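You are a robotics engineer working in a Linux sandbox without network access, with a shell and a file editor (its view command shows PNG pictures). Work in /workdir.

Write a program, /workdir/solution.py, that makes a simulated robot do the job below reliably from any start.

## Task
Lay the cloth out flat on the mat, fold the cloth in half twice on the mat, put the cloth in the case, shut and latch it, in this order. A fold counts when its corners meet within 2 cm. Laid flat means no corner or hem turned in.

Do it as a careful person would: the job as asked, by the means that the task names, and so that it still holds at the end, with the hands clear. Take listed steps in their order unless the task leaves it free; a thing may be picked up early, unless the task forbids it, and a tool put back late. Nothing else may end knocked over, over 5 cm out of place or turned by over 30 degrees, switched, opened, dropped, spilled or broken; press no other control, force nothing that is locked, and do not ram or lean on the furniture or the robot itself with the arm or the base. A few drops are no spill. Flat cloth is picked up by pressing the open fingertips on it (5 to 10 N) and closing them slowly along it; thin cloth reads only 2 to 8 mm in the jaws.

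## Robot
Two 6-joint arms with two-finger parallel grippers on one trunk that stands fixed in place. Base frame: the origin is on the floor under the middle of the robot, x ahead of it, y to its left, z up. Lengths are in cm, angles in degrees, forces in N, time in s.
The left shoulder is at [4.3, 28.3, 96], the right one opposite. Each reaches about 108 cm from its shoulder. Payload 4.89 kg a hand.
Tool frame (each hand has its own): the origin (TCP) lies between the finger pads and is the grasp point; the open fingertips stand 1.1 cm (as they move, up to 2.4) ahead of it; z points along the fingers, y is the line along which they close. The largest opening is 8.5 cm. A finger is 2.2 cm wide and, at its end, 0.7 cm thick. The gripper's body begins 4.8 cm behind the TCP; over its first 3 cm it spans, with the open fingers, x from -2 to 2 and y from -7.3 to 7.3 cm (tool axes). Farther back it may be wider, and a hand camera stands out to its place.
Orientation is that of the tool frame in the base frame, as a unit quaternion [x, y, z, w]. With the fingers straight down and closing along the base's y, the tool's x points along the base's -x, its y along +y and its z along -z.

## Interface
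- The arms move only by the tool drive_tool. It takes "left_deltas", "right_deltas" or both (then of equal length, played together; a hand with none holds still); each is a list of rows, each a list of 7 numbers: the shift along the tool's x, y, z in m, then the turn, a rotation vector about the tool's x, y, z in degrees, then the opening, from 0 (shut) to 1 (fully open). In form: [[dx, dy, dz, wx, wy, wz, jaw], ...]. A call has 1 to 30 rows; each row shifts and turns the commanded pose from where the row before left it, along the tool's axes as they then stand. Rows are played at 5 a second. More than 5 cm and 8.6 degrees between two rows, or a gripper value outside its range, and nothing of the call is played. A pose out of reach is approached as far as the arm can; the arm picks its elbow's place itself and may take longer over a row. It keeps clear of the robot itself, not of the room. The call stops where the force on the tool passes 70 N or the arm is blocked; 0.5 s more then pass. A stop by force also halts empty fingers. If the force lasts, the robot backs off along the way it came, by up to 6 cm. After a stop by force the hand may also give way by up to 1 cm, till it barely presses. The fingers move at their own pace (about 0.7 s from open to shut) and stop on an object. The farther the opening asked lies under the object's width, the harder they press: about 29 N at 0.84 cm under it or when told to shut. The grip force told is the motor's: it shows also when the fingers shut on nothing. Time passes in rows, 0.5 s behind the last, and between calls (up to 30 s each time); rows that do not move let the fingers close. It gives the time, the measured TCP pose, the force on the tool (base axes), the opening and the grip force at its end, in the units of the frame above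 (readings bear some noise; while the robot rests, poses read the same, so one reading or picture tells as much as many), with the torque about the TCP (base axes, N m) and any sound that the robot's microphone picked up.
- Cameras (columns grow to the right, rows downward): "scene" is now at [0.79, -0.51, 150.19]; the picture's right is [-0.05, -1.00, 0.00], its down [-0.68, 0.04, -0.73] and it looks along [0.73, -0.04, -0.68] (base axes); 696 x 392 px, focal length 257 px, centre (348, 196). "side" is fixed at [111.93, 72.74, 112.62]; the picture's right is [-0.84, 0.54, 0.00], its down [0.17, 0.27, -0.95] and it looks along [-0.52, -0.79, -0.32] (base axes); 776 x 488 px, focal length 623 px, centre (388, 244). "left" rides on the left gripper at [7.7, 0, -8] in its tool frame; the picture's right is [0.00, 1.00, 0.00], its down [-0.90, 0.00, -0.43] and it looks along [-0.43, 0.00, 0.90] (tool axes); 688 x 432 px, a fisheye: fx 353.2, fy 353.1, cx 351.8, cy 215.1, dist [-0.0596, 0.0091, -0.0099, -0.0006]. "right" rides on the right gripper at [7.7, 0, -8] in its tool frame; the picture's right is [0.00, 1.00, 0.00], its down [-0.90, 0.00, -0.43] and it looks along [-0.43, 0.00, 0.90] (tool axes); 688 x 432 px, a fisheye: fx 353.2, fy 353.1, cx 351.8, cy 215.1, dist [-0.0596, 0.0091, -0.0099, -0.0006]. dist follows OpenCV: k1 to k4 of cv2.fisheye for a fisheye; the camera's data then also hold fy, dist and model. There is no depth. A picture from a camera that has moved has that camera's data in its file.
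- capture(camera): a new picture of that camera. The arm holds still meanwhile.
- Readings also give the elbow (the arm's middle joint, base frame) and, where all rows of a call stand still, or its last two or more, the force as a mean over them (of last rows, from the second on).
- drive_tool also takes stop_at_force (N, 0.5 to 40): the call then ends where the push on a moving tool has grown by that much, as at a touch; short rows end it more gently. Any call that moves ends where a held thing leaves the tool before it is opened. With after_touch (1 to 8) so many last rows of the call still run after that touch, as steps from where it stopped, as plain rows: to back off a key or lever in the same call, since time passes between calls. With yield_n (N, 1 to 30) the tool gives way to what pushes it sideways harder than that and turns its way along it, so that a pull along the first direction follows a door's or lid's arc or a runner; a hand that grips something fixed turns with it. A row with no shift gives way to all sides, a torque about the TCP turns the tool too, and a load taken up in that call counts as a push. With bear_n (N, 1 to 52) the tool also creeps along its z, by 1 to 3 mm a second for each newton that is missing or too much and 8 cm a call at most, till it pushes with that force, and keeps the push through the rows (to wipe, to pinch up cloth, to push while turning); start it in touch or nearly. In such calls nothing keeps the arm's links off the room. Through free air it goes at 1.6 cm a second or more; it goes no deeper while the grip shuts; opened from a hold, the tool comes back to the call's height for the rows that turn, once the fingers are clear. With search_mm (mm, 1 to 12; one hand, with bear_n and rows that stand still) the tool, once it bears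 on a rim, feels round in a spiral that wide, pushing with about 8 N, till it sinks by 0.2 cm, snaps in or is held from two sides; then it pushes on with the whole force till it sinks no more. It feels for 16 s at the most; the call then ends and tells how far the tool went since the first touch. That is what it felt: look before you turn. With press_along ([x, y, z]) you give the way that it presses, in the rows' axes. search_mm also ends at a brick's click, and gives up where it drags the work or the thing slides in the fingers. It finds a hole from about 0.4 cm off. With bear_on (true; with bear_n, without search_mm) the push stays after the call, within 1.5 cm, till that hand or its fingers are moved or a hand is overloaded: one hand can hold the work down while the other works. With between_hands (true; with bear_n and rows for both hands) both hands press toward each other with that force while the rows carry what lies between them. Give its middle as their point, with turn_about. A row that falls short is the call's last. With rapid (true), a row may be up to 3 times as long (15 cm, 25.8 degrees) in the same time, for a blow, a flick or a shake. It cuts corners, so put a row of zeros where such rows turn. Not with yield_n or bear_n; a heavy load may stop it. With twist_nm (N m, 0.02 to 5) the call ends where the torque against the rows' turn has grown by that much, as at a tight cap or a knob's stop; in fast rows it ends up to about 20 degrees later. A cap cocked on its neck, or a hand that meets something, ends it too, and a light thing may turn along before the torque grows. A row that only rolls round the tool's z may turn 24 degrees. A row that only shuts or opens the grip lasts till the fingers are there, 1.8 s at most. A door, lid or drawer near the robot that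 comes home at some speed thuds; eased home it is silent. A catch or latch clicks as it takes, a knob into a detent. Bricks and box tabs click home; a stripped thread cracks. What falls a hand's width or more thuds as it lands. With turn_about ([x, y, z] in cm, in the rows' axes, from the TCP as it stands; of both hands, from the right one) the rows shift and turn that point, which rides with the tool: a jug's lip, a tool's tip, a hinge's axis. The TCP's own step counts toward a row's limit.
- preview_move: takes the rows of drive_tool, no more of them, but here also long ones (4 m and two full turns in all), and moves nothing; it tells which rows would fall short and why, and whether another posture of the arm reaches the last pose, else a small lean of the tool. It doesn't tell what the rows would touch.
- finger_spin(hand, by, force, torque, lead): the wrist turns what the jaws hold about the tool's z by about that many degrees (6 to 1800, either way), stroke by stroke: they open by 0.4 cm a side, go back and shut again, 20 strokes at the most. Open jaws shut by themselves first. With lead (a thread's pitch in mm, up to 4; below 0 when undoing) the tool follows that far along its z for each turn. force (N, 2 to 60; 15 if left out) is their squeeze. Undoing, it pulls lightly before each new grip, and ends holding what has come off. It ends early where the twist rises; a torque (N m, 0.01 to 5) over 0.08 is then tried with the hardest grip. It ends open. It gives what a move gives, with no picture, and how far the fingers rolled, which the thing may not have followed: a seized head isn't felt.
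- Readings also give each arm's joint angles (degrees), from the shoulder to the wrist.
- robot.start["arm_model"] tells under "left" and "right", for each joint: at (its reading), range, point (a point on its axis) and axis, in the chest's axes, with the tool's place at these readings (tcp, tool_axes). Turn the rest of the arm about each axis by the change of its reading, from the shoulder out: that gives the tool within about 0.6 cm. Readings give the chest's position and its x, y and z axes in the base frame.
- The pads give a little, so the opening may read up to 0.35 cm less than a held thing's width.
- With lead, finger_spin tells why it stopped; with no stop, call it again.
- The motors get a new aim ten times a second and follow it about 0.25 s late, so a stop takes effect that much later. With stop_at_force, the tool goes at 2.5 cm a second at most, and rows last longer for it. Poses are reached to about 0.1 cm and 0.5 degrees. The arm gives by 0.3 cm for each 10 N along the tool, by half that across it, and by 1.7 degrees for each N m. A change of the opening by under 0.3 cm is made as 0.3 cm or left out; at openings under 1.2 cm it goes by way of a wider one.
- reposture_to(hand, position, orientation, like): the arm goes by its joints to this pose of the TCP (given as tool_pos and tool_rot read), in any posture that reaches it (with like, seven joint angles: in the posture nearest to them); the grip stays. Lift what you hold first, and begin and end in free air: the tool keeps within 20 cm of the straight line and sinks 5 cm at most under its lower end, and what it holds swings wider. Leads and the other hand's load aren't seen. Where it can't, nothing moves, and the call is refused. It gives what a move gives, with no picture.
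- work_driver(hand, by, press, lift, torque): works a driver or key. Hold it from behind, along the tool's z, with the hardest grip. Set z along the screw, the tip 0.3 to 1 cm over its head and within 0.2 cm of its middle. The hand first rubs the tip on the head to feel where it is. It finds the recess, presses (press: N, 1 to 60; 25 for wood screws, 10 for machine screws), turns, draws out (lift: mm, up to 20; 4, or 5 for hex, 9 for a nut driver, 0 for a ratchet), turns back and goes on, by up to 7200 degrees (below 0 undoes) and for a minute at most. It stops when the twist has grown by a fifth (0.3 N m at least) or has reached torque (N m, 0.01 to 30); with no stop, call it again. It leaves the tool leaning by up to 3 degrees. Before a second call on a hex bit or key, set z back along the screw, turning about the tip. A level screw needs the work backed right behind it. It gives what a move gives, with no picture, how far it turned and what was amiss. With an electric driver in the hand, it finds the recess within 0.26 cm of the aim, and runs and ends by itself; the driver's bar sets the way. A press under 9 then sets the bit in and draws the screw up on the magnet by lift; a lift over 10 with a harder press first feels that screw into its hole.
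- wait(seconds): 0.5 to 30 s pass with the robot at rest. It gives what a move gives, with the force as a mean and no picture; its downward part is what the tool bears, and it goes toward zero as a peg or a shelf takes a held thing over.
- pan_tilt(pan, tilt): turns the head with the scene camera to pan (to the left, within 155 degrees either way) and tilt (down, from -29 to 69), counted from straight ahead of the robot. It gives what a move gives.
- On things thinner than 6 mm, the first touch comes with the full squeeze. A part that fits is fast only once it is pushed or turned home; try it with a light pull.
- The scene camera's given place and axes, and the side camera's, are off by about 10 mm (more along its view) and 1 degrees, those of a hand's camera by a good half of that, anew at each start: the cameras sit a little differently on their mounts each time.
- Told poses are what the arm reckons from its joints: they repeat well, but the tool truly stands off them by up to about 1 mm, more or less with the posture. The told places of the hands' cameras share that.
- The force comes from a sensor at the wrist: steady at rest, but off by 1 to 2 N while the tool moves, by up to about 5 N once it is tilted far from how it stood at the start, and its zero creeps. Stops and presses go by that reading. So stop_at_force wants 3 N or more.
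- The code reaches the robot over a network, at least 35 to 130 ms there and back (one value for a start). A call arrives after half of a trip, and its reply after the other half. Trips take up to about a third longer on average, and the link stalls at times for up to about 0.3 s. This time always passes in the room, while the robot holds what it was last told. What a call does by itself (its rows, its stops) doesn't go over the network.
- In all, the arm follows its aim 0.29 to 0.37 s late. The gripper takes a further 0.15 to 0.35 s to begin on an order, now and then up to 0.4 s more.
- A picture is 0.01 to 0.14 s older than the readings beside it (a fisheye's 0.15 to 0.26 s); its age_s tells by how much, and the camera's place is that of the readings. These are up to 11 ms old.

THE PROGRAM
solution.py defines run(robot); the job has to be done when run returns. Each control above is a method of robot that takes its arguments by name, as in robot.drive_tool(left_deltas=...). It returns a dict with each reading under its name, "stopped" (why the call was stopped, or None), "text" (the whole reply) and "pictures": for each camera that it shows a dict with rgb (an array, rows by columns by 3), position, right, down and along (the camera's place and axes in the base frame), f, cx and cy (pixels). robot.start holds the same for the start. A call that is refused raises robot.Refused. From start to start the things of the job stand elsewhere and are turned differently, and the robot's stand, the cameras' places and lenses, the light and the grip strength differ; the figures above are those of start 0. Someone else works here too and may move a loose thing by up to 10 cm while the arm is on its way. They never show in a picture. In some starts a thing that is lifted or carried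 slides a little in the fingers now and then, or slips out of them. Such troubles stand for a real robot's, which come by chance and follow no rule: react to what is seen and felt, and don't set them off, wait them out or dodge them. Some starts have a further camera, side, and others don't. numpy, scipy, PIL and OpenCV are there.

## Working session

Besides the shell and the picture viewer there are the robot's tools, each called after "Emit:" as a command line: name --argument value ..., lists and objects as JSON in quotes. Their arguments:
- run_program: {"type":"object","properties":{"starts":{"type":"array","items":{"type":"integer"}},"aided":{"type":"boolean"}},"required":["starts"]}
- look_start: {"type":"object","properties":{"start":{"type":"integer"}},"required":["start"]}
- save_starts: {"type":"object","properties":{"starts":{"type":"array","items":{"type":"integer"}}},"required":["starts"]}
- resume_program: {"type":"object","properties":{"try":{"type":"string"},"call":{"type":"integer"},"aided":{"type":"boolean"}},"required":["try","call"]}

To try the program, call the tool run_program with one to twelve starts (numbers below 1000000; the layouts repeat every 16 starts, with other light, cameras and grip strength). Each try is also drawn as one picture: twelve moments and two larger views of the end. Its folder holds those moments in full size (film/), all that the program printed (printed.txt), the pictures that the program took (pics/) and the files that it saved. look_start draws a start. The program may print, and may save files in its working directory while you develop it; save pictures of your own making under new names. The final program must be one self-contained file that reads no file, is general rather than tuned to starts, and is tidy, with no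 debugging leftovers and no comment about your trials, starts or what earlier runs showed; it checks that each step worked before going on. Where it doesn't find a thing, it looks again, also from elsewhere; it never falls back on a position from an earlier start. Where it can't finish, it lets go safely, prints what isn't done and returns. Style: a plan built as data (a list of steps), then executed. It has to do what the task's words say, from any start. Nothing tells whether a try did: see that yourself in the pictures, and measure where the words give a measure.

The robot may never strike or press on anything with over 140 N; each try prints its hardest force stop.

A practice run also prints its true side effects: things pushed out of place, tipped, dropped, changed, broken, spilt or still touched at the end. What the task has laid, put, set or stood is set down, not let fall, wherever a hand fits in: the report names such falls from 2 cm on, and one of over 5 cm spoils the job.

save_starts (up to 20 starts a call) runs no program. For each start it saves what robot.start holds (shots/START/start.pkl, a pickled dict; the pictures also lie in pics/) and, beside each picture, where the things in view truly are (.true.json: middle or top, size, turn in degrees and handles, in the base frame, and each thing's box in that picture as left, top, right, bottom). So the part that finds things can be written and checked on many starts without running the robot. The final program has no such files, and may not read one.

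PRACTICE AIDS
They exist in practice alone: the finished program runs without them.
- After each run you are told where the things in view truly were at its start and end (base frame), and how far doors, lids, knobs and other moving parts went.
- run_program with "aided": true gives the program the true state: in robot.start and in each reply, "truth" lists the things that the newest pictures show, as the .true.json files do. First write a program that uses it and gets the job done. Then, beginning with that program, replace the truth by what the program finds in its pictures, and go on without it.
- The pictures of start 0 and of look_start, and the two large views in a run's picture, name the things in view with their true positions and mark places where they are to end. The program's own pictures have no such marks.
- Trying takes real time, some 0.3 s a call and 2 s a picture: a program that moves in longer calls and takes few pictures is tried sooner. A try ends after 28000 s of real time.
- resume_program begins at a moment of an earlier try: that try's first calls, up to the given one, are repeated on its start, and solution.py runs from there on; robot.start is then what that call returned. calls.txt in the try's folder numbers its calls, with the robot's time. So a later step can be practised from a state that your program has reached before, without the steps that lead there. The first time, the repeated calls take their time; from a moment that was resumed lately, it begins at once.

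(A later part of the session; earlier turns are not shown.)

```bash
cd /workdir/dev; cat p6_grips.py p7_spread.py
```

```text
# ---------------------------------------------------------------- taking hold of the cloth

LAYER = 0.08                   # the cloth's thickness under a fingertip
SCOOP_DEPTH = 3.8              # how much of a crease is bent up into the jaws
FIRM_HOLD = 0.14               # the least that the jaws read on a pinch that will hold
HEM_INSET = 2.2                # from a corner to the middle of the finger that takes its hem
OVERHANG = 3.2                 # how far a hem is drawn over the table's edge
BRINK_GAP = 0.85               # how far the fingertips stay off that edge


class Grip:
    """How the fingers close on the lying cloth; they meet at a point, closing along a way.

    A pinch presses both fingertips on the cloth and takes its top layer alone.  A scoop sets
    one fingertip on the table outside an edge and slides it to the other, which waits on the
    cloth; the hand leans so that both touch, and all layers are bent up into the jaws.
    """

    def __init__(self, job, hand, point, way, width, layers=0):
        self.point, self.way, self.width, self.layers, self.z = point, way, width, layers, job.mat.z
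        arm = job.hands.arm[hand]
        options = []
        for self.yaw in wrap(bearing(way) + np.array([90, -90])):
            self.lean = np.zeros(2)
            leans = [arm.within_reach(self.stance(opening), heading(self.yaw)) - self.stance(opening)
                     for opening in (width, 0)]
            self.lean = max(leans, key=np.linalg.norm)[4:]
            if np.linalg.norm(self.lean) < 35 and arm.can_roll(self.stance(0)):
                options.append((abs(self.yaw + 60 * SIDE[hand]), self.yaw, self.lean))
        _, self.yaw, self.lean = min(options, key=lambda option: option[0], default=(None, None, None))

    @classmethod
    def scoop(cls, job, hand, edge, inward, layers):
        grip = cls(job, hand, edge + SCOOP_DEPTH * inward, inward, SCOOP_DEPTH + 0.7, layers)
        if grip.yaw is None:
            raise Trouble(f"the cloth is out of the {hand} hand's reach")
        return grip

    def stance(self, opening):
        """The hand's pose while the jaws are so far open."""
        retreat = tip_retreat(opening)
        if not self.layers:
            return pose(self.point, self.z - retreat, self.yaw, self.lean)
        tilt = min(self.layers * LAYER / (opening + FINGER), np.radians(max(4, 2 * self.layers)))
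        return pose(self.point - (opening / 2 - retreat * tilt) * self.way,
                    self.z - retreat + (opening / 2 + FINGER) * tilt, self.yaw,
                    self.lean + np.degrees(tilt) * self.way)


def look_closely(job, grips):
    """Bring the hands over their grips; give the silhouette that each one sees there."""
    above = {hand: shifted(grip.stance(grip.width), z=10) for hand, grip in grips.items()}
    openings = dict.fromkeys(grips, 7.0)
    if all(distance(job.hands.pose(hand)[:2], above[hand][:2]) < 6 for hand in grips):
        job.hands.go(above, openings=openings)
    else:
        job.travel(above, openings)
    views = dict(zip(grips, job.eyes.look(*grips)))
    return {hand: Shape(job, [views[hand]], Grid(grips[hand].point, 20, 0.1)) for hand in grips}


def close_grips(job, grips):
    """Press the fingertips down and close them slowly; tell whether all hands hold the cloth."""
    hands = job.hands
    first = {hand: grip.stance(grip.width) for hand, grip in grips.items()}
    hands.go({hand: [shifted(step, z=3.5), shifted(step, z=0.7)] for hand, step in first.items()},
             openings={hand: grip.width for hand, grip in grips.items()})
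    scooping = any(grip.layers for grip in grips.values())
    press = {"bear_n": 20 if scooping else 10, "bear_on": True}
    hands.play({hand: [hands.pose(hand)] * 8 for hand in grips}, **press)
    DBG.log("  landed", [(np.round(hands.pose(k)[2] - first[k][2], 2), hands.reading[k + "_ft_torque"]) for k in grips])  #DBG
    shares = np.maximum(np.linspace(0.9, -0.3, 13), 0)
    tracks = {}
    for hand, grip in grips.items():
        sunk = hands.pose(hand)[2] - first[hand][2]
        sway = (0 if scooping else 0.06) * heading(grip.yaw)    # a row that stood still would wait for the jaws
        tracks[hand] = [shifted(grip.stance(share * grip.width), *(row % 2 * sway), z=sunk)
                        for row, share in enumerate(shares)]
    hands.play(tracks, {hand: shares * grip.width for hand, grip in grips.items()}, **press)
    hands.trace({hand: [shifted(hands.pose(hand), z=1.5)] for hand in grips}, 6)
    DBG.log("GRIP", [(k, g.layers, g.width, np.round(g.point, 1), hands.width(k), hands.holds(k)) for k, g in grips.items()])  #DBG
    return all(hands.thickness(hand) > 0.1 for hand in grips)


def put_back(job, grips):
    """Undo grips: open the fingers the way they closed, and lift them off."""
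    shares = np.linspace(0, 1, 7)
    for hand, grip in grips.items():
        job.hands.go({hand: shifted(grip.stance(0), z=0.4)}, 8)
        press = {} if grip.layers else {"bear_n": 8}
        job.hands.play({hand: [shifted(grip.stance(share * grip.width), z=0.3) for share in shares]},
                       {hand: shares * grip.width}, **press)
        job.hands.go({hand: shifted(job.hands.pose(hand), z=5)})


def pinch_at(job, hand, tip, inward, inset=3.3):
    """A pinch across a tip, turned a little if the reach needs it; None if it is out of reach."""
    grips = (Grip(job, hand, tip + inset * inward, heading(bearing(inward) + 90 + twist), 2.3 + 0.65 * inset)
             for twist in (0, 25, -25, 50, -50))
    return next((grip for grip in grips if grip.yaw is not None), None)


def take_tip(job, hand, shape, tip, thickest=np.inf):
    """Pinch up a jutting tip; try again after a miss, a slight hold or one that is too thick."""
    hands = job.hands
    inward = shape.inward(tip)
    for inset, limit in ((3.3, thickest), (3.9, thickest), (2.8, thickest), (3.5, np.inf)):
        grip = pinch_at(job, hand, tip, inward, inset)
        if grip:
            close = look_closely(job, {hand: grip})[hand]
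            DBG.top("close", close.grid, job.mat.z, close.views, [tip] + close.tips(), [])  #DBG
            seen = close.tip_near(tip, 3.0)
            tip = close.edge_near(tip, inward) if seen is None else seen
            grip = pinch_at(job, hand, tip, inward, inset)
        if not grip:
            raise Trouble(f"the cloth is out of the {hand} hand's reach")
        close_grips(job, {hand: grip})
        if FIRM_HOLD < hands.thickness(hand) < limit:
            return
        put_back(job, {hand: grip})
    raise Trouble("the fingers did not get hold of the cloth")


def draw_to_brink(job, shape, ends, inset):
    """Press on the cloth behind a hem with both hands and slide it till the hem juts out over the table's edge.

    Gives the places where the hands are to take it, as far in from its ends as asked.
    """
    hands, mat = job.hands, job.mat
    along = unit(ends[0] - ends[1])
    inward, ahead = -across(along), heading(mat.yaw)
    starts = {hand: shape.edge_near(end - SIDE[hand] * inset * along, inward) + (OVERHANG + 0.9) * inward
              for hand, end in zip(HANDS, ends)}
    if min(mat.local(start)[0] for start in starts.values()) < job.brink + 0.2:
        raise Trouble("the cloth hangs over the table's edge")
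    pressing = {hand: pose(start, mat.z + 0.6, bearing(inward) - 90 * SIDE[hand]) for hand, start in starts.items()}
    job.travel({hand: shifted(step, z=4) for hand, step in pressing.items()}, dict.fromkeys(HANDS, 0))
    hands.go(pressing, 10)
    hands.play({hand: [hands.pose(hand)] * 5 for hand in HANDS}, bear_n=7, bear_on=True)
    y, span = mat.local((starts["left"] + starts["right"]) / 2)[1], distance(*starts.values()) + 0.3
    goals = {hand: mat.place(job.brink + 0.9, y + SIDE[hand] * span / 2) for hand in HANDS}
    hands.trace({hand: [pose(goal, hands.pose(hand)[2] - MAT_THICKNESS, mat.yaw - 90 * SIDE[hand])]
                 for hand, goal in goals.items()}, 6, bear_n=7, bear_on=True)
    hands.go({hand: shifted(hands.pose(hand), z=10) for hand in HANDS})
    hands.set_opening(dict.fromkeys(HANDS, 7.0))
    places = {}
    for hand, view in zip(HANDS, job.eyes.look(*HANDS)):
        close = Shape(job, [view], Grid(goals[hand], 20, 0.1), mat.z - 0.1)
        outward, aside = SIDE[hand] * across(ahead), goals[hand] - 2 * ahead
        aside = close.edge_near(aside + inset * outward, -outward) - inset * outward
        places[hand] = close.edge_near(aside - 2 * ahead, ahead)
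        DBG.top("brink", close.grid, mat.z - 0.1, [view], [places[hand], places[hand] + inset * outward])  #DBG
    DBG.cloth("at brink"); DBG.log("places", places, "overhang", [round(job.brink - mat.local(p)[0], 2) for p in places.values()])  #DBG
    return places


def take_hem(job, shape, ends, inset=HEM_INSET):
    """Take a hem by its faces, which leaves no crease; give how much of it each hand holds."""
    hands, mat = job.hands, job.mat
    ahead = heading(mat.yaw)
    places = {hand: mat.local(place) for hand, place in draw_to_brink(job, shape, ends, inset).items()}
    held = {hand: job.brink - BRINK_GAP - x for hand, (x, _) in places.items()}
    if min(held.values()) < 1.2:
        raise Trouble("the hem did not come over the table's edge")

    def route(*stations):
        return {hand: [edge_pose(np.append(mat.place(job.brink - BRINK_GAP - back, y), mat.z + height), ahead,
                                 -SIDE[hand] * across(ahead), 65, 0, opening) for back, height, opening in stations]
                for hand, (_, y) in places.items()}

    hands.go(route((7, 2, 6), (5, -3.6, 6), (0.2, -3.6, 6)), 14, dict.fromkeys(HANDS, 6.0))
    hands.go(route((0, -0.2, 3.5)), 4, dict.fromkeys(HANDS, 3.5))
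    openings = 3.5 * np.maximum(np.linspace(1, -0.4, 6), 0)
    hands.play(route(*[(0, 0.15, opening) for opening in openings[:-1]]), dict.fromkeys(HANDS, openings[1:]))
    hands.go(route((-1, 2.5, 0)), 8)
    DBG.log("FACE", [(hands.width(h), round(held[h], 2)) for h in HANDS]); DBG.cloth("face")  #DBG
    if not all(map(hands.holds, HANDS)):
        hands.go(route((-2, 1.0, 0)), 8)
        slip_off(job, -ahead, *HANDS)
        raise Trouble("the fingers did not get hold of the hem")
    return held


def take_edges(job, edges, layers, inset=None):
    """Scoop up edges, given by a point and the way inward for each hand, where a close look shows them.

    With an inset, each hand takes its edge so far from the outer end.
    """
    def grips_at(edges):
        return {hand: Grip.scoop(job, hand, point, inward, layers) for hand, (point, inward) in edges.items()}

    seen = {}
    for hand, close in look_closely(job, grips_at(edges)).items():
        point, inward = edges[hand]
        outward = SIDE[hand] * across(inward)
        if inset:
            point = close.edge_near(point + 1.5 * inward + inset * outward, -outward) - 1.5 * inward - inset * outward
        point = close.edge_near(point, inward)
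        DBG.log("  edge", hand, np.round(edges[hand][0], 1), np.round(point - edges[hand][0], 2))  #DBG
        if distance(point, edges[hand][0]) > 2:
            DBG.top("lost", close.grid, job.mat.z, close.views, [point], [])  #DBG
            raise Trouble("the cloth's edge is no longer there")
        seen[hand] = point, inward
    grips = grips_at(seen)
    for _ in range(2):
        if close_grips(job, grips):
            return grips
        put_back(job, grips)
    raise Trouble("the fingers did not get hold of the cloth")


def carry(job, routes, speed=15.0):
    """Move the cloth, and make sure that it is still held."""
    try:
        job.hands.go(routes, speed)
    except Trouble as trouble:
        raise Rumpled(trouble) from trouble
    if not all(map(job.hands.holds, routes)):
        raise Rumpled("the cloth slipped out of the fingers")


def let_go(job, *hands):
    job.hands.set_opening(dict.fromkeys(hands, 3.0))
    job.hands.go({hand: shifted(job.hands.pose(hand), z=7) for hand in hands}, 10)


def slip_off(job, way, *hands):
    """Open the leaning hands a little and draw them off the laid edge, along a way."""
    job.hands.set_opening(dict.fromkeys(hands, 1.6))
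    now = {hand: job.hands.pose(hand) for hand in hands}
    job.hands.go({hand: [shifted(step, *(4 * way), z=0.5), shifted(step, *(5 * way), z=5)]
                  for hand, step in now.items()}, 7)


def iron(job, edges, length):
    """Pin the cloth behind each edge with one fingertip, and stroke the edge flat with the other."""
    hands = job.hands
    starts = {}
    for hand, (edge, inward) in edges.items():
        yaw = wrap(bearing(inward) + 90 + 30 * SIDE[hand], 180) - 30 * SIDE[hand]
        starts[hand] = hands.arm[hand].within_reach(pose(edge + length * inward, job.mat.z, yaw), heading(yaw))
    job.travel({hand: shifted(start, z=4) for hand, start in starts.items()}, dict.fromkeys(edges, 0))
    hands.go({hand: shifted(start, z=0.7) for hand, start in starts.items()}, 10)
    hands.play({hand: [hands.pose(hand)] * 6 for hand in edges}, bear_n=7)
    openings = np.minimum(np.arange(1, 9) / 7, 1) * (length - 0.3)
    hands.play({hand: [shifted(hands.pose(hand), *(-opening / 2 * inward), z=-tip_retreat(opening))
                       for opening in openings] for hand, (_, inward) in edges.items()},
               dict.fromkeys(edges, openings), bear_n=7)
    hands.go({hand: shifted(hands.pose(hand), z=5) for hand in edges})


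def abreast(job, stations, span):
    """Routes for both hands side by side, through stations (x, y, height, lean) over the mat."""
    mat = job.mat
    ahead = heading(mat.yaw)
    return {hand: [job.hands.arm[hand].within_reach(pose(mat.place(x, y + SIDE[hand] * span / 2), mat.z + height,
                                                         mat.yaw - 90 * SIDE[hand], lean * ahead), ahead)
                   for x, y, height, lean in stations] for hand in HANDS}


def hang_abreast(job, station, span):
    """Lift the cloth by both hands and swing them side by side to a station."""
    now = {hand: job.hands.pose(hand) for hand in HANDS}
    goal = {hand: route[0] for hand, route in abreast(job, [station], span).items()}
    line = (now["left"] - now["right"])[:2]
    routes = {hand: [] for hand in HANDS}
    for share in np.linspace(0, 1, 6)[1:]:
        steps = {hand: now[hand] + share * (goal[hand] - now[hand]) for hand in HANDS}
        middle = (steps["left"] + steps["right"])[:2] / 2
        half = heading(bearing(line) + share * wrap(job.mat.yaw + 90 - bearing(line))) / 2
        half *= (1 - share) * np.linalg.norm(line) + share * span
        for hand, step in steps.items():
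            z = now[hand][2] + min(2 * share, 1) * (goal[hand][2] - now[hand][2])
            routes[hand].append(pose(middle + SIDE[hand] * half, z, step[3], step[4:]))
    carry(job, routes, 14)


def hand_span(job):
    return distance(job.hands.pose("left")[:2], job.hands.pose("right")[:2])


# ---------------------------------------------------------------- laying the cloth out

MARGIN = 2.0                   # from the mat's near edge to the laid cloth


def near_line(job):
    return MARGIN - job.mat.size[0] / 2


def middle_line(job):
    """The y in the mat's axes about which both hands reach well."""
    return float(np.clip(-job.mat.centre[1], -2, 8))


def trail_out(job):
    """Hang the cloth from the left hand and trail it toward the left; give its shape and far tip."""
    hands, mat = job.hands, job.mat
    start, end = mat.place(-7, middle_line(job) - 13), mat.place(-7, middle_line(job) + 29)
    carry(job, {"left": [at_height(hands.pose("left"), mat.z + 28), pose(start, mat.z + 37, -90)]}, 18)
    hands.wait()
    carry(job, {"left": [pose(start + (0, 4), mat.z + 31, -90), pose(end - (0, 12), mat.z + 4, -90),
                         pose(end, mat.z + 1.5, -90)]}, 13)
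    shape = look_at_cloth(job, end - (0, 27), ["right"])
    return shape, shape.contour[np.argmax(np.linalg.norm(shape.contour - end, axis=1))]


def lay_away(job, longest, drop):
    """Hang the cloth taut between both hands and trail it onto the table, away from the robot."""
    hands = job.hands
    start, y = near_line(job) - 4.5, middle_line(job)
    hang_abreast(job, (start, y, drop + 2, 0), min(hand_span(job), longest - 4))
    pull = np.append(across(heading(job.mat.yaw)), np.zeros(4)) * (longest - hand_span(job)) / 2
    hands.touch({hand: hands.pose(hand) + SIDE[hand] * pull for hand in HANDS}, 3.0)
    DBG.log("STRETCHED", round(hand_span(job), 1), hands.width("left"), hands.width("right")); DBG.photo(job)  #DBG
    end = near_line(job) + drop
    carry(job, abreast(job, [(start + 3, y, drop - 4, 0), (end - 7, y, 4, 0), (end, y, 1.5, 0)], hand_span(job) - 0.5), 10)


def lay_toward(job, held):
    """Hang the cloth by the hem that is held and trail it onto the mat, toward the robot."""
    span, hem, side = hand_span(job), near_line(job), job.side
    hang_abreast(job, (hem + side + 6, 0, side + 0.5, 20), span)
    job.hands.wait()
    DBG.photo(job)  #DBG
    carry(job, abreast(job, [(hem + side + 1, 0, side - 6, 25), (hem + 10, 0, 4.5, 42),
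                             (hem + np.mean(list(held.values())), 0, 1.3, 48)], span), 9)
    slip_off(job, -heading(job.mat.yaw), *HANDS)


def first_tip(job, shape):
    """A tip that the left hand can pinch; after a setback, another one."""
    tips = [tip for tip in shape.tips() if pinch_at(job, "left", tip, shape.inward(tip))]
    if tips:
        return tips[job.setbacks % min(len(tips), 3)]
    return shape.contour[np.argmin(np.linalg.norm(shape.contour - job.hands.arm["left"].base[:2], axis=1))]


def open_up(job, shape):
    """From a heap to a cloth that lies open, with a free hem toward the robot.

    Trailed from any point, the cloth's far tip is a corner; trailed from that, the opposite one.
    Held at these two and trailed again, it is a triangle whose apex is a neighbour of both.
    """
    hands = job.hands
    tip = first_tip(job, shape)
    for enough in (1.18, 1.18, 1.12, 1.0):
        job.rest("right")
        take_tip(job, "left", shape, tip)
        shape, tip = trail_out(job)
        DBG.log("LENGTH", round(distance(tip, hands.pose("left")[:2]), 1))  #DBG
        if distance(tip, hands.pose("left")[:2]) > enough * job.side:
            break
        let_go(job, "left")
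    else:
        raise Trouble("no corner of the cloth came free")
    take_tip(job, "right", shape, tip)
    lay_away(job, min(hand_span(job) + 4, 1.3 * job.side), 0.82 * job.side)
    let_go(job, "left")
    held = hands.pose("right")[:2]
    shape = look_at_cloth(job, held + (-10, 17), ["left"])
    apex = shape.contour[np.argmin(shape.contour[:, 0])]
    if shape.area < 0.75 * job.side ** 2 and distance(apex, held) > 0.75 * job.side:
        take_tip(job, "left", shape, apex, thickest=0.275)
        lay_away(job, job.side - 2, job.side - 2)
        let_go(job, "left")
    let_go(job, "right")


def near_hem(job, shape):
    """The left and right ends of a long, straight stretch of outline that faces the robot, or None."""
    left, right = shape.corners()[[0, 3]]
    along, offsets = unit(left - right), shape.contour - right
    ways = offsets[np.abs(offsets @ across(along)) < 1.8] @ along
    if not len(ways) or not 0.75 * job.side < np.ptp(ways) < job.side + 3:
        return None
    ends = right + np.outer([ways.max(), ways.min()], along)
    DBG.log("hem?", ends.ravel(), round(distance(*ends), 1), "bulge", round(shape.gaps(np.linspace(*ends, 20)).max(), 1), "sq", [round(shape.squareness(e)) for e in shape.quad()[[0, 3]]])  #DBG
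    return ends if shape.gaps(np.linspace(*ends, 20)).max() < 2.5 else None


def blunt_corners(job, shape):
    """Corners of an open cloth that are turned in a little: each one's place, way inward and depth."""
    corners = shape.corners()
    sides = side_lengths(corners)
    whole = np.abs(sides - job.side) < 1.8
    square = whole[3] and np.abs(outside_hull(shape.contour, corners)).mean() < 0.5
    return [(corner, unit(corners[index - 2] - corner), gap)
            for index, (corner, gap) in enumerate(zip(corners, shape.gaps(corners)))
            if BLUNT < gap < 3 and square and (whole.all() or index in (0, 3))]


def spread_cloth(job):
    """Lay the cloth out flat on the mat."""
    shape = current_shape(job)
    done = []
    while not lies_flat(job, shape):
        if len(done) > 14:
            raise Trouble("the cloth would not lie flat")
        layings = [deed for deed in done if deed != "ironed"]
        openness = shape.area / job.side ** 2
        hem = near_hem(job, shape) if openness > (0.56 if "opened" in layings[-2:] or not done else 0.75) else None
        blunt = blunt_corners(job, shape) if hem is not None and done[-1:] != ["ironed"] else []
        DBG.log("CHOOSE", done, round(openness, 2), hem is not None, len(blunt))  #DBG
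        if hem is None:
            open_up(job, shape)
            done.append("opened")
        elif blunt:
            for corner, inward, gap in blunt:
                hand = "left" if inward[1] < 0 else "right"
                job.rest(OTHER[hand])
                iron(job, {hand: (corner, inward)}, min(2 * gap + 2.5, 7))
            done.append("ironed")
        elif distance(*hem) > job.side - 2 and layings[-1:] != ["toward"]:
            lay_toward(job, take_hem(job, shape, hem))
            done.append("toward")
        else:
            take_hem(job, shape, hem, min(4.0, (distance(*hem) - 16) / 2))
            lay_away(job, job.side - 2, job.side - 2)
            let_go(job, *HANDS)
            done.append("away")
        shape = look_at_cloth(job, job.mat.place(-3, middle_line(job) / 2))
    job.side, job.shape = side_lengths(shape.corners()).mean(), shape
```

```bash
cd /workdir/dev; cat p5_shape.py p8_fold.py
```

```text
# ---------------------------------------------------------------- the cloth as it is seen

BLUNT = 0.9                    # a corner that falls so far short of its sides' crossing is turned in


class Shape:
    """The cloth's silhouette at one level, as all given views agree on it."""

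    def __init__(self, job, views, grid, z=None):
        self.grid, self.views = grid, views
        z = z or job.mat.z + 0.2
        kinds = np.array([view.from_above(grid, z) for view in views])
        for view, layer in zip(views, kinds):
            latch = job.case.place(LATCH_FRONT + 1.2, 0, LATCH_HEIGHT + 0.6)
            near = np.linalg.norm(grid.points - view.shadow(latch[None] - view.position, z), axis=2) < 3.8
            layer[near & (layer == YELLOW)] = UNSEEN
        kinds[(kinds == TABLE) & (job.mat.overhang(grid.points) < -1)] = OTHER_THING
        bare = ((kinds == TABLE) | (kinds == MAT)).any(axis=0)
        yellow = (kinds == YELLOW).any(axis=0) & ~bare
        streak = int(np.ceil(0.4 / grid.cell))
        self.mask = largest_patch(~thick(~yellow, streak) & ~bare)
        self.hidden = thick(~bare & ~self.mask, streak)
        self.contour = grid.place(outline(self.mask))
        self.points = grid.points[self.mask]
        self.area = len(self.points) * grid.cell ** 2

    @property
    def middle(self):
        return self.points.mean(axis=0)

    def inward(self, point, radius=4.0):
        """From a point of the outline into the cloth."""
        return unit(self.points[np.linalg.norm(self.points - point, axis=1) < radius].mean(axis=0) - point)

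    def angles(self, radius):
        """The angle that the cloth fills round each point of the outline."""
        cells = int(round(radius / self.grid.cell))
        disc = cv2.getStructuringElement(cv2.MORPH_ELLIPSE, (2 * cells + 1,) * 2).astype(np.float32)
        filled = cv2.filter2D((self.hidden | self.mask).astype(np.float32), -1, disc / disc.sum())
        return 360 * filled[tuple(outline(self.mask).T)]

    def tips(self):
        """The outline's jutting points, the sharpest first."""
        if not self.area:
            return []
        score = self.angles(1.5) + self.angles(4.5)
        tips = []
        for index in np.argsort(score):
            if score[index] < 300 and all(distance(self.contour[index], tip) > 4 for tip in tips):
                tips.append(self.contour[index])
        return tips

    def tip_near(self, point, within):
        """The jutting point that is nearest to a given one, or None."""
        tips = [tip for tip in self.tips() if distance(tip, point) < within]
        return min(tips, key=lambda tip: distance(tip, point), default=None)

    def edge_near(self, point, inward):
        """Where a finger that passes the point on its way inward meets the cloth."""
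        offsets = self.points - point
        depths = offsets[np.abs(offsets @ across(inward)) < 1.1] @ inward
        depths = depths[np.abs(depths) < 4]
        if not len(depths) or depths.min() < -3.8:
            raise Trouble("the cloth is no longer where it was")
        return point + depths.min() * inward

    def corner_near(self, point, *ways):
        """A corner near the point, from where the outline begins along two ways that lead into the cloth."""
        offsets = self.contour[np.linalg.norm(self.contour - point, axis=1) < 5] - point
        if not len(offsets):
            raise Trouble("the cloth is no longer where it was")
        return point + sum(np.percentile(offsets @ way, 10) * way for way in ways)

    def squareness(self, corner):
        """How many degrees the outline round a corner is off a right angle."""
        index = np.argmin(np.linalg.norm(self.contour - corner, axis=1))
        return max(abs(self.angles(radius)[index] - 92) for radius in (2.0, 4.5))

    def box(self):
        """The corners of the smallest rectangle round the cloth: near left, far left, far right, near right."""
        centre, size, yaw = cv2.minAreaRect(self.contour.astype(np.float32))
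        ahead = heading(wrap(yaw, 90))
        axes = np.array([ahead, across(ahead)])
        half = np.abs((self.contour - centre) @ axes.T).max(axis=0)
        return centre + np.array([(-1, 1), (1, 1), (1, -1), (-1, -1)]) * half @ axes

    def quad(self):
        """The points of the outline that reach farthest into the corners of its box."""
        box = self.box()
        diagonals = [unit(box[i] - box[i - 1]) + unit(box[i] - box[i - 3]) for i in range(4)]
        return np.array([self.contour[np.argmax(self.contour @ way)] for way in diagonals])

    def corners(self):
        """Where straight lines along the four sides cross, in the order of the box."""
        box = self.box()
        lines = []
        for start, end in zip(box, np.roll(box, -1, axis=0)):
            along, length = unit(end - start), distance(start, end)
            way, out = (self.contour - start) @ along, (self.contour - start) @ across(along)
            own = (np.abs(way / length - 0.5) < 0.38) & (out > -4)
            slope, offset = np.polyfit(way[own], out[own], 1) if own.sum() > 5 else (0, 0)
            normal = across(along) - slope * along
            lines.append([*normal, normal @ start + offset])
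        pairs = np.stack([lines, np.roll(lines, 1, axis=0)], axis=1)
        return np.linalg.solve(pairs[..., :2], pairs[..., 2:])[..., 0]

    def gaps(self, points):
        """How far each of the points is from the outline."""
        return np.array([np.linalg.norm(self.contour - point, axis=1).min() for point in points])


def side_lengths(corners):
    """The lengths of the left, far, right and near sides."""
    return np.linalg.norm(corners - np.roll(corners, -1, axis=0), axis=1)


def look_at_cloth(job, point, hands=HANDS):
    """The cloth's shape, seen from two sides by the hands that are free."""
    views = []
    spots = {hand: [point + (-2, 13 * SIDE[hand])] for hand in hands}
    if len(hands) == 1:
        spots[hands[0]].append(point + (-4, 1 * SIDE[hands[0]]))
    for turn in range(3 - len(hands)):
        job.travel({hand: job.hands.arm[hand].drawn_in(job.view_pose(spots[hand][turn], 36)) for hand in hands},
                   dict.fromkeys(hands, FULL_OPENING))
        views += job.eyes.look(*hands)
    shape = Shape(job, views, Grid(point, (60, 76), 0.15))
    if shape.area < 50:
        raise Trouble("the cloth is not where it was")
    DBG.cloth("look"); DBG.log("area", round(shape.area))  #DBG
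    DBG.top("look", Grid(shape.middle, 40, 0.12), job.mat.z, views, shape.tips(), [])  #DBG
    return shape


def current_shape(job):
    """The cloth's shape as last seen or, if that is out of date, found anew from the head camera on."""
    shape, job.shape = job.shape, None
    if shape:
        return shape
    job.rest(*HANDS)
    for view in head_views(job):
        rough = Shape(job, [view], Grid(job.mat.place(8, 0), (76, 130), 0.5))
        if rough.area > 40:
            return look_at_cloth(job, rough.middle, HANDS if abs(rough.middle[1]) < 25 else
                                 ["left" if rough.middle[1] > 0 else "right"])
    raise Trouble("the cloth is nowhere to be seen")


def lies_flat(job, shape):
    """Whether the silhouette is a whole square on the mat, with no corner or hem turned in."""
    corners = shape.corners()
    sides = side_lengths(corners)
    diagonals = np.linalg.norm(corners[:2] - corners[2:], axis=1)
    DBG.log("flat?", sides, diagonals, "gaps", shape.gaps(corners), "hem", np.abs(outside_hull(shape.contour, corners)).max().round(2), "over", job.mat.overhang(shape.contour).max().round(1))  #DBG
    return (sides.min() > 0.8 * job.side and np.ptp(sides) < 1.2 and np.ptp(diagonals) < 2.0
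            and shape.gaps(corners).max() < BLUNT and np.abs(outside_hull(shape.contour, corners)).max() < 0.9
            and job.mat.overhang(shape.contour).max() < 0)


def lies_folded(job, shape, folds):
    """Whether the silhouette is that of the square folded so often with its corners together."""
    corners = shape.corners()
    wanted = job.side / np.array([2, folds, 2, folds])
    excess = side_lengths(corners) - wanted
    DBG.log("folded?", folds, excess, "gaps", shape.gaps(corners), "out", outside_hull(shape.contour, corners).max().round(2))  #DBG
    return (-1.5 < excess.min() and excess.max() < 2.0 and shape.gaps(corners).max() < 1.5
            and outside_hull(shape.contour, corners).max() < 1.3 and job.mat.overhang(shape.contour).max() < 0.5)


# ---------------------------------------------------------------- folding and stowing

END_INSET = 1.4                # from the strip's open corner to the finger that takes its end
END_DEPTH = 2.6                # how far that finger reaches under the end
STOW_HELD = 2.5                # how much of the folded cloth a scoop takes into the jaws


def fold_first(job):
    """Lift the near hem, trail half of the cloth onto the mat, and lay the held hem back on the free one."""
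    hands, mat = job.hands, job.mat
    shape = current_shape(job)
    if not lies_flat(job, shape):
        raise Rumpled("the cloth no longer lies flat")
    held = take_hem(job, shape, shape.corners()[[0, 3]])
    span, hem = hand_span(job), near_line(job)
    far = hem + job.side - 1.5
    hang_abreast(job, (hem + 3, 0, job.side + 1, 0), span)
    carry(job, abreast(job, [(hem - 4, 0, job.side + 0.5, -15)], span), 10)
    DBG.photo(job); DBG.cloth("hanging"); DBG.log("hand z", hands.pose("left")[2])  #DBG
    carry(job, abreast(job, [(hem - 3, 0, job.side - 1.5, -20), (hem + 9, 0, job.side - 6, -20), (far - 5, 0, 8, 0),
                             (far, 0, 5, 0)], span), 10)
    carry(job, abreast(job, [(hem + 19, 0, 8.5, 0), (hem + 13, 0, 9.5, 8)], span), 9)

    views = job.eyes.look(*HANDS)
    lower = Shape(job, views, Grid(mat.place(hem, 0), (14, 44), 0.1))
    ends = lower.quad()[[0, 3]]
    DBG.cloth("half laid"); DBG.log("ends", ends.ravel()); DBG.top("hemboth", lower.grid, mat.z + 0.2, views, ends)  #DBG
    if abs(distance(*ends) - job.side) > 2.2:
        raise Rumpled("the free hem does not lie straight")
    along, middle = unit(ends[0] - ends[1]), ends.mean(axis=0)
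    inward = -across(along)
    edges = {hand: middle + SIDE[hand] * span / 2 * along for hand in HANDS}
    dragged = job.side - 1.2 - (far - mat.local(ends)[:, 0])     #DBG
    carry(job, {hand: [pose(edges[hand] + (held[hand] + back) * inward, mat.z + height,
                            bearing(inward) - 90 * SIDE[hand], lean * inward)
                       for back, height, lean in ((5, 6.5, 38), (1.3, 3.5, 48), (0.1, 1.5, 50))] for hand in HANDS}, 7)
    slip_off(job, -inward, *HANDS)
    DBG.photo(job); DBG.cloth("laid"); DBG.log("held", held, dragged)  #DBG
    job.shape = look_at_cloth(job, middle + job.side / 4 * inward)
    if not lies_folded(job, job.shape, 1):
        raise Rumpled("the first fold is not true")


def turning_hand(job):
    """The hand that makes the second fold, from its own end of the strip."""
    return "left" if job.mat.centre[1] > -2.5 else "right"


def strip_end(shape, hand):
    """The open corner at a hand's end of the strip, and the ways from there along the strip and to its crease."""
    corners = shape.corners()
    inward = SIDE[hand] * unit(corners[3] - corners[0])
    return corners[0 if hand == "left" else 3], inward, SIDE[hand] * across(inward)


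def take_strip_end(job, shape, hand):
    """Take both layers at the strip's end, which the other hand raises by the crease; give the hand's slant."""
    hands, helper, z = job.hands, OTHER[hand], job.mat.z
    corner, inward, along = strip_end(shape, hand)
    edge = shape.corner_near(corner, inward, along) + END_INSET * along
    last = np.append(edge + (job.side - END_DEPTH) * inward, z + 1.5)
    slant = next((slant for slant in range(0, 40, 2)
                  if hands.arm[hand].slack(edge_pose(last, inward, along, -42, slant)) > 2.5), 40)

    def at(depth, height, opening, aside=0.0, roll=0.0):
        tip = np.append(edge + depth * inward + aside * along, z + height)
        return edge_pose(tip, inward, along, 45, slant, opening, roll)

    job.travel({hand: at(-8, 8, 7)}, {hand: 7.0})
    crease = shape.edge_near(corner + job.side / 2 * along + 6 * inward, -along)
    inset = (crease - shape.edge_near(crease - 1.5 * along - 6 * inward, inward)) @ inward
    grip = take_edges(job, {helper: (crease, -along)}, 2, inset)[helper]

    DBG.cloth("scooped")  #DBG

    def raised(height):
        return pose(grip.point - 0.18 * height * along, z + height, grip.yaw, -max(25, np.linalg.norm(grip.lean)) * inward)

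    entry = 8.0 - END_INSET
    hands.go({helper: raised(5), hand: at(-2.5, 1.1, 7, entry, 30)}, 10)
    hands.go({hand: at(END_DEPTH, 1.0, 7, entry, 30)}, 6)
    DBG.cloth("in")  #DBG
    hands.go({hand: at(END_DEPTH, 0.8, 7, entry - 1.5, 15), helper: pose(grip.point + 0.5 * along, z + 1.0, grip.yaw, raised(0)[4:])}, 5)
    hands.go({hand: at(END_DEPTH, 0.7, 5.5)}, 4, {hand: 5.5})
    DBG.photo(job, hand); DBG.cloth("slid")  #DBG
    shares = np.maximum(np.linspace(1, -0.4, 8), 0)
    hands.play({hand: [at(END_DEPTH, 0.7, 5.5 * share) for share in shares[:-1]]}, {hand: 5.5 * shares[1:]})
    DBG.photo(job, hand); DBG.cloth("shut"); DBG.log("END GRIP", hands.width(hand), "slant", slant)  #DBG
    hands.set_opening({helper: 2.5})
    hands.go({helper: [shifted(raised(7), *(2 * inward)), shifted(raised(16), *(12 * inward))]})
    if hands.thickness(hand) < FIRM_HOLD:
        slip_off(job, -inward, hand)
        raise Trouble("the fingers did not get both layers")
    carry(job, {hand: at(END_DEPTH, 2.0, 0)}, 6)
    return slant


def fold_second(job):
    """Take one end of the strip and turn it over onto the other end, like a page."""
    hands, hand = job.hands, turning_hand(job)
    shape = current_shape(job)
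    if not lies_folded(job, shape, 1):
        raise Rumpled("the cloth no longer lies folded")
    length = side_lengths(shape.corners())[3]
    slant = take_strip_end(job, shape, hand)
    start = hands.pose(hand)[:2]
    shape = look_at_cloth(job, shape.middle, [OTHER[hand]])
    corner, back, along = strip_end(shape, OTHER[hand])
    corner = shape.corner_near(corner, back, along)
    DBG.log("held", round(length - (start - corner) @ back, 2), "inset", round((start - shape.edge_near(start - 3 * back - END_INSET * along, along)) @ along, 2), corner, length, start)  #DBG
    if abs(length - END_DEPTH - (start - corner) @ back) > 2.5:
        raise Rumpled("the strip does not lie straight")
    job.rest(OTHER[hand])
    goal = corner + (END_INSET + 0.85) * along + (END_DEPTH + 0.65) * back
    stations = ((0.04, 4, 32), (0.25, 8.5, 10), (0.52, 9.5, -12), (0.76, 6.5, -30), (0.94, 3.5, -40), (1, 1.8, -42))
    carry(job, {hand: [edge_pose(np.append(start + share * (goal - start), job.mat.z + height), -back, along, lean, slant)
                       for share, height, lean in stations]}, 7)
    DBG.photo(job, hand); DBG.cloth("over"); DBG.log("goal", goal, hands.pose(hand), hands.force(hand))  #DBG
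    slip_off(job, -back, hand)
    DBG.photo(job, hand); DBG.photo(job); DBG.cloth("laid")  #DBG
    job.shape = look_at_cloth(job, corner + job.side / 4 * (back + along), [hand])
    if not lies_folded(job, job.shape, 2):
        raise Rumpled("the second fold is not true")


def stow_cloth(job):
    """Scoop up the folded cloth by its last crease and trail it over a side wall into the case."""
    hands = job.hands
    shape = current_shape(job)
    if not lies_folded(job, shape, 2):
        raise Rumpled("the cloth no longer lies folded")
    corner, inward, along = strip_end(shape, turning_hand(job))
    crease = shape.edge_near(corner + job.side / 4 * along, inward)
    job.rest("left")
    find_case(job)
    case = job.case
    grip = take_edges(job, {"right": (crease, inward)}, 4)["right"]
    DBG.cloth("scooped"); DBG.photo(job, "right")  #DBG
    yaw = wrap(case.yaw - 180)
    tail = heading(bearing(inward) + yaw - grip.yaw)
    drop = job.side / 2 - STOW_HELD

    def inside(back, height, lean=0.0):
        return pose(case.centre + back * tail, case.z + 0.4 + height, yaw, lean * tail)

    carry(job, {"right": [pose(grip.point + ahead * inward, job.mat.z + height, grip.yaw)
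                          for ahead, height in ((1, 4), (4, drop - 1), (5, drop + 3))]}, 8)
    DBG.cloth("hanging"); DBG.photo(job)  #DBG
    entry = inside(CASE_HALF + 3, drop + 3, 10)
    carry(job, {"right": [at_height(hands.pose("right"), job.safe_z - 6), at_height(entry, job.safe_z - 6)]}, 15)
    check_case_in_place(job)
    end = STOW_HELD - job.side / 4 + 0.5
    carry(job, {"right": [entry, inside(5, 9.5, 20), inside(end + 2, 6, 22), inside(end, 2.0, 20)]}, 7)
    DBG.photo(job); DBG.cloth("set down")  #DBG
    hands.set_opening({"right": 2.0})
    hands.go({"right": [inside(end - 1.5, 6, 20), inside(end - 1.5, 11, 10)]}, 7)
    DBG.photo(job)  #DBG
    job.travel({"right": job.view_pose(case.centre, 30, yaw)}, {"right": FULL_OPENING})
    shape = Shape(job, job.eyes.look("right"), Grid(case.centre, 30, 0.15), case.z + 1.0)
    DBG.cloth("stowed"); DBG.top("stowed", shape.grid, case.z + 1, shape.views, [], [case.box_corners()[[0, 2, 6, 4]]]); DBG.log("in case", shape.area, side_lengths(shape.corners()), outside_hull(shape.contour, case.box_corners()[:, :2]).max())  #DBG
    if shape.area < 0.15 * job.side ** 2 or outside_hull(shape.contour, case.box_corners()[:, :2]).max() > 0.5:
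        raise Rumpled("the cloth does not lie in the case")
```

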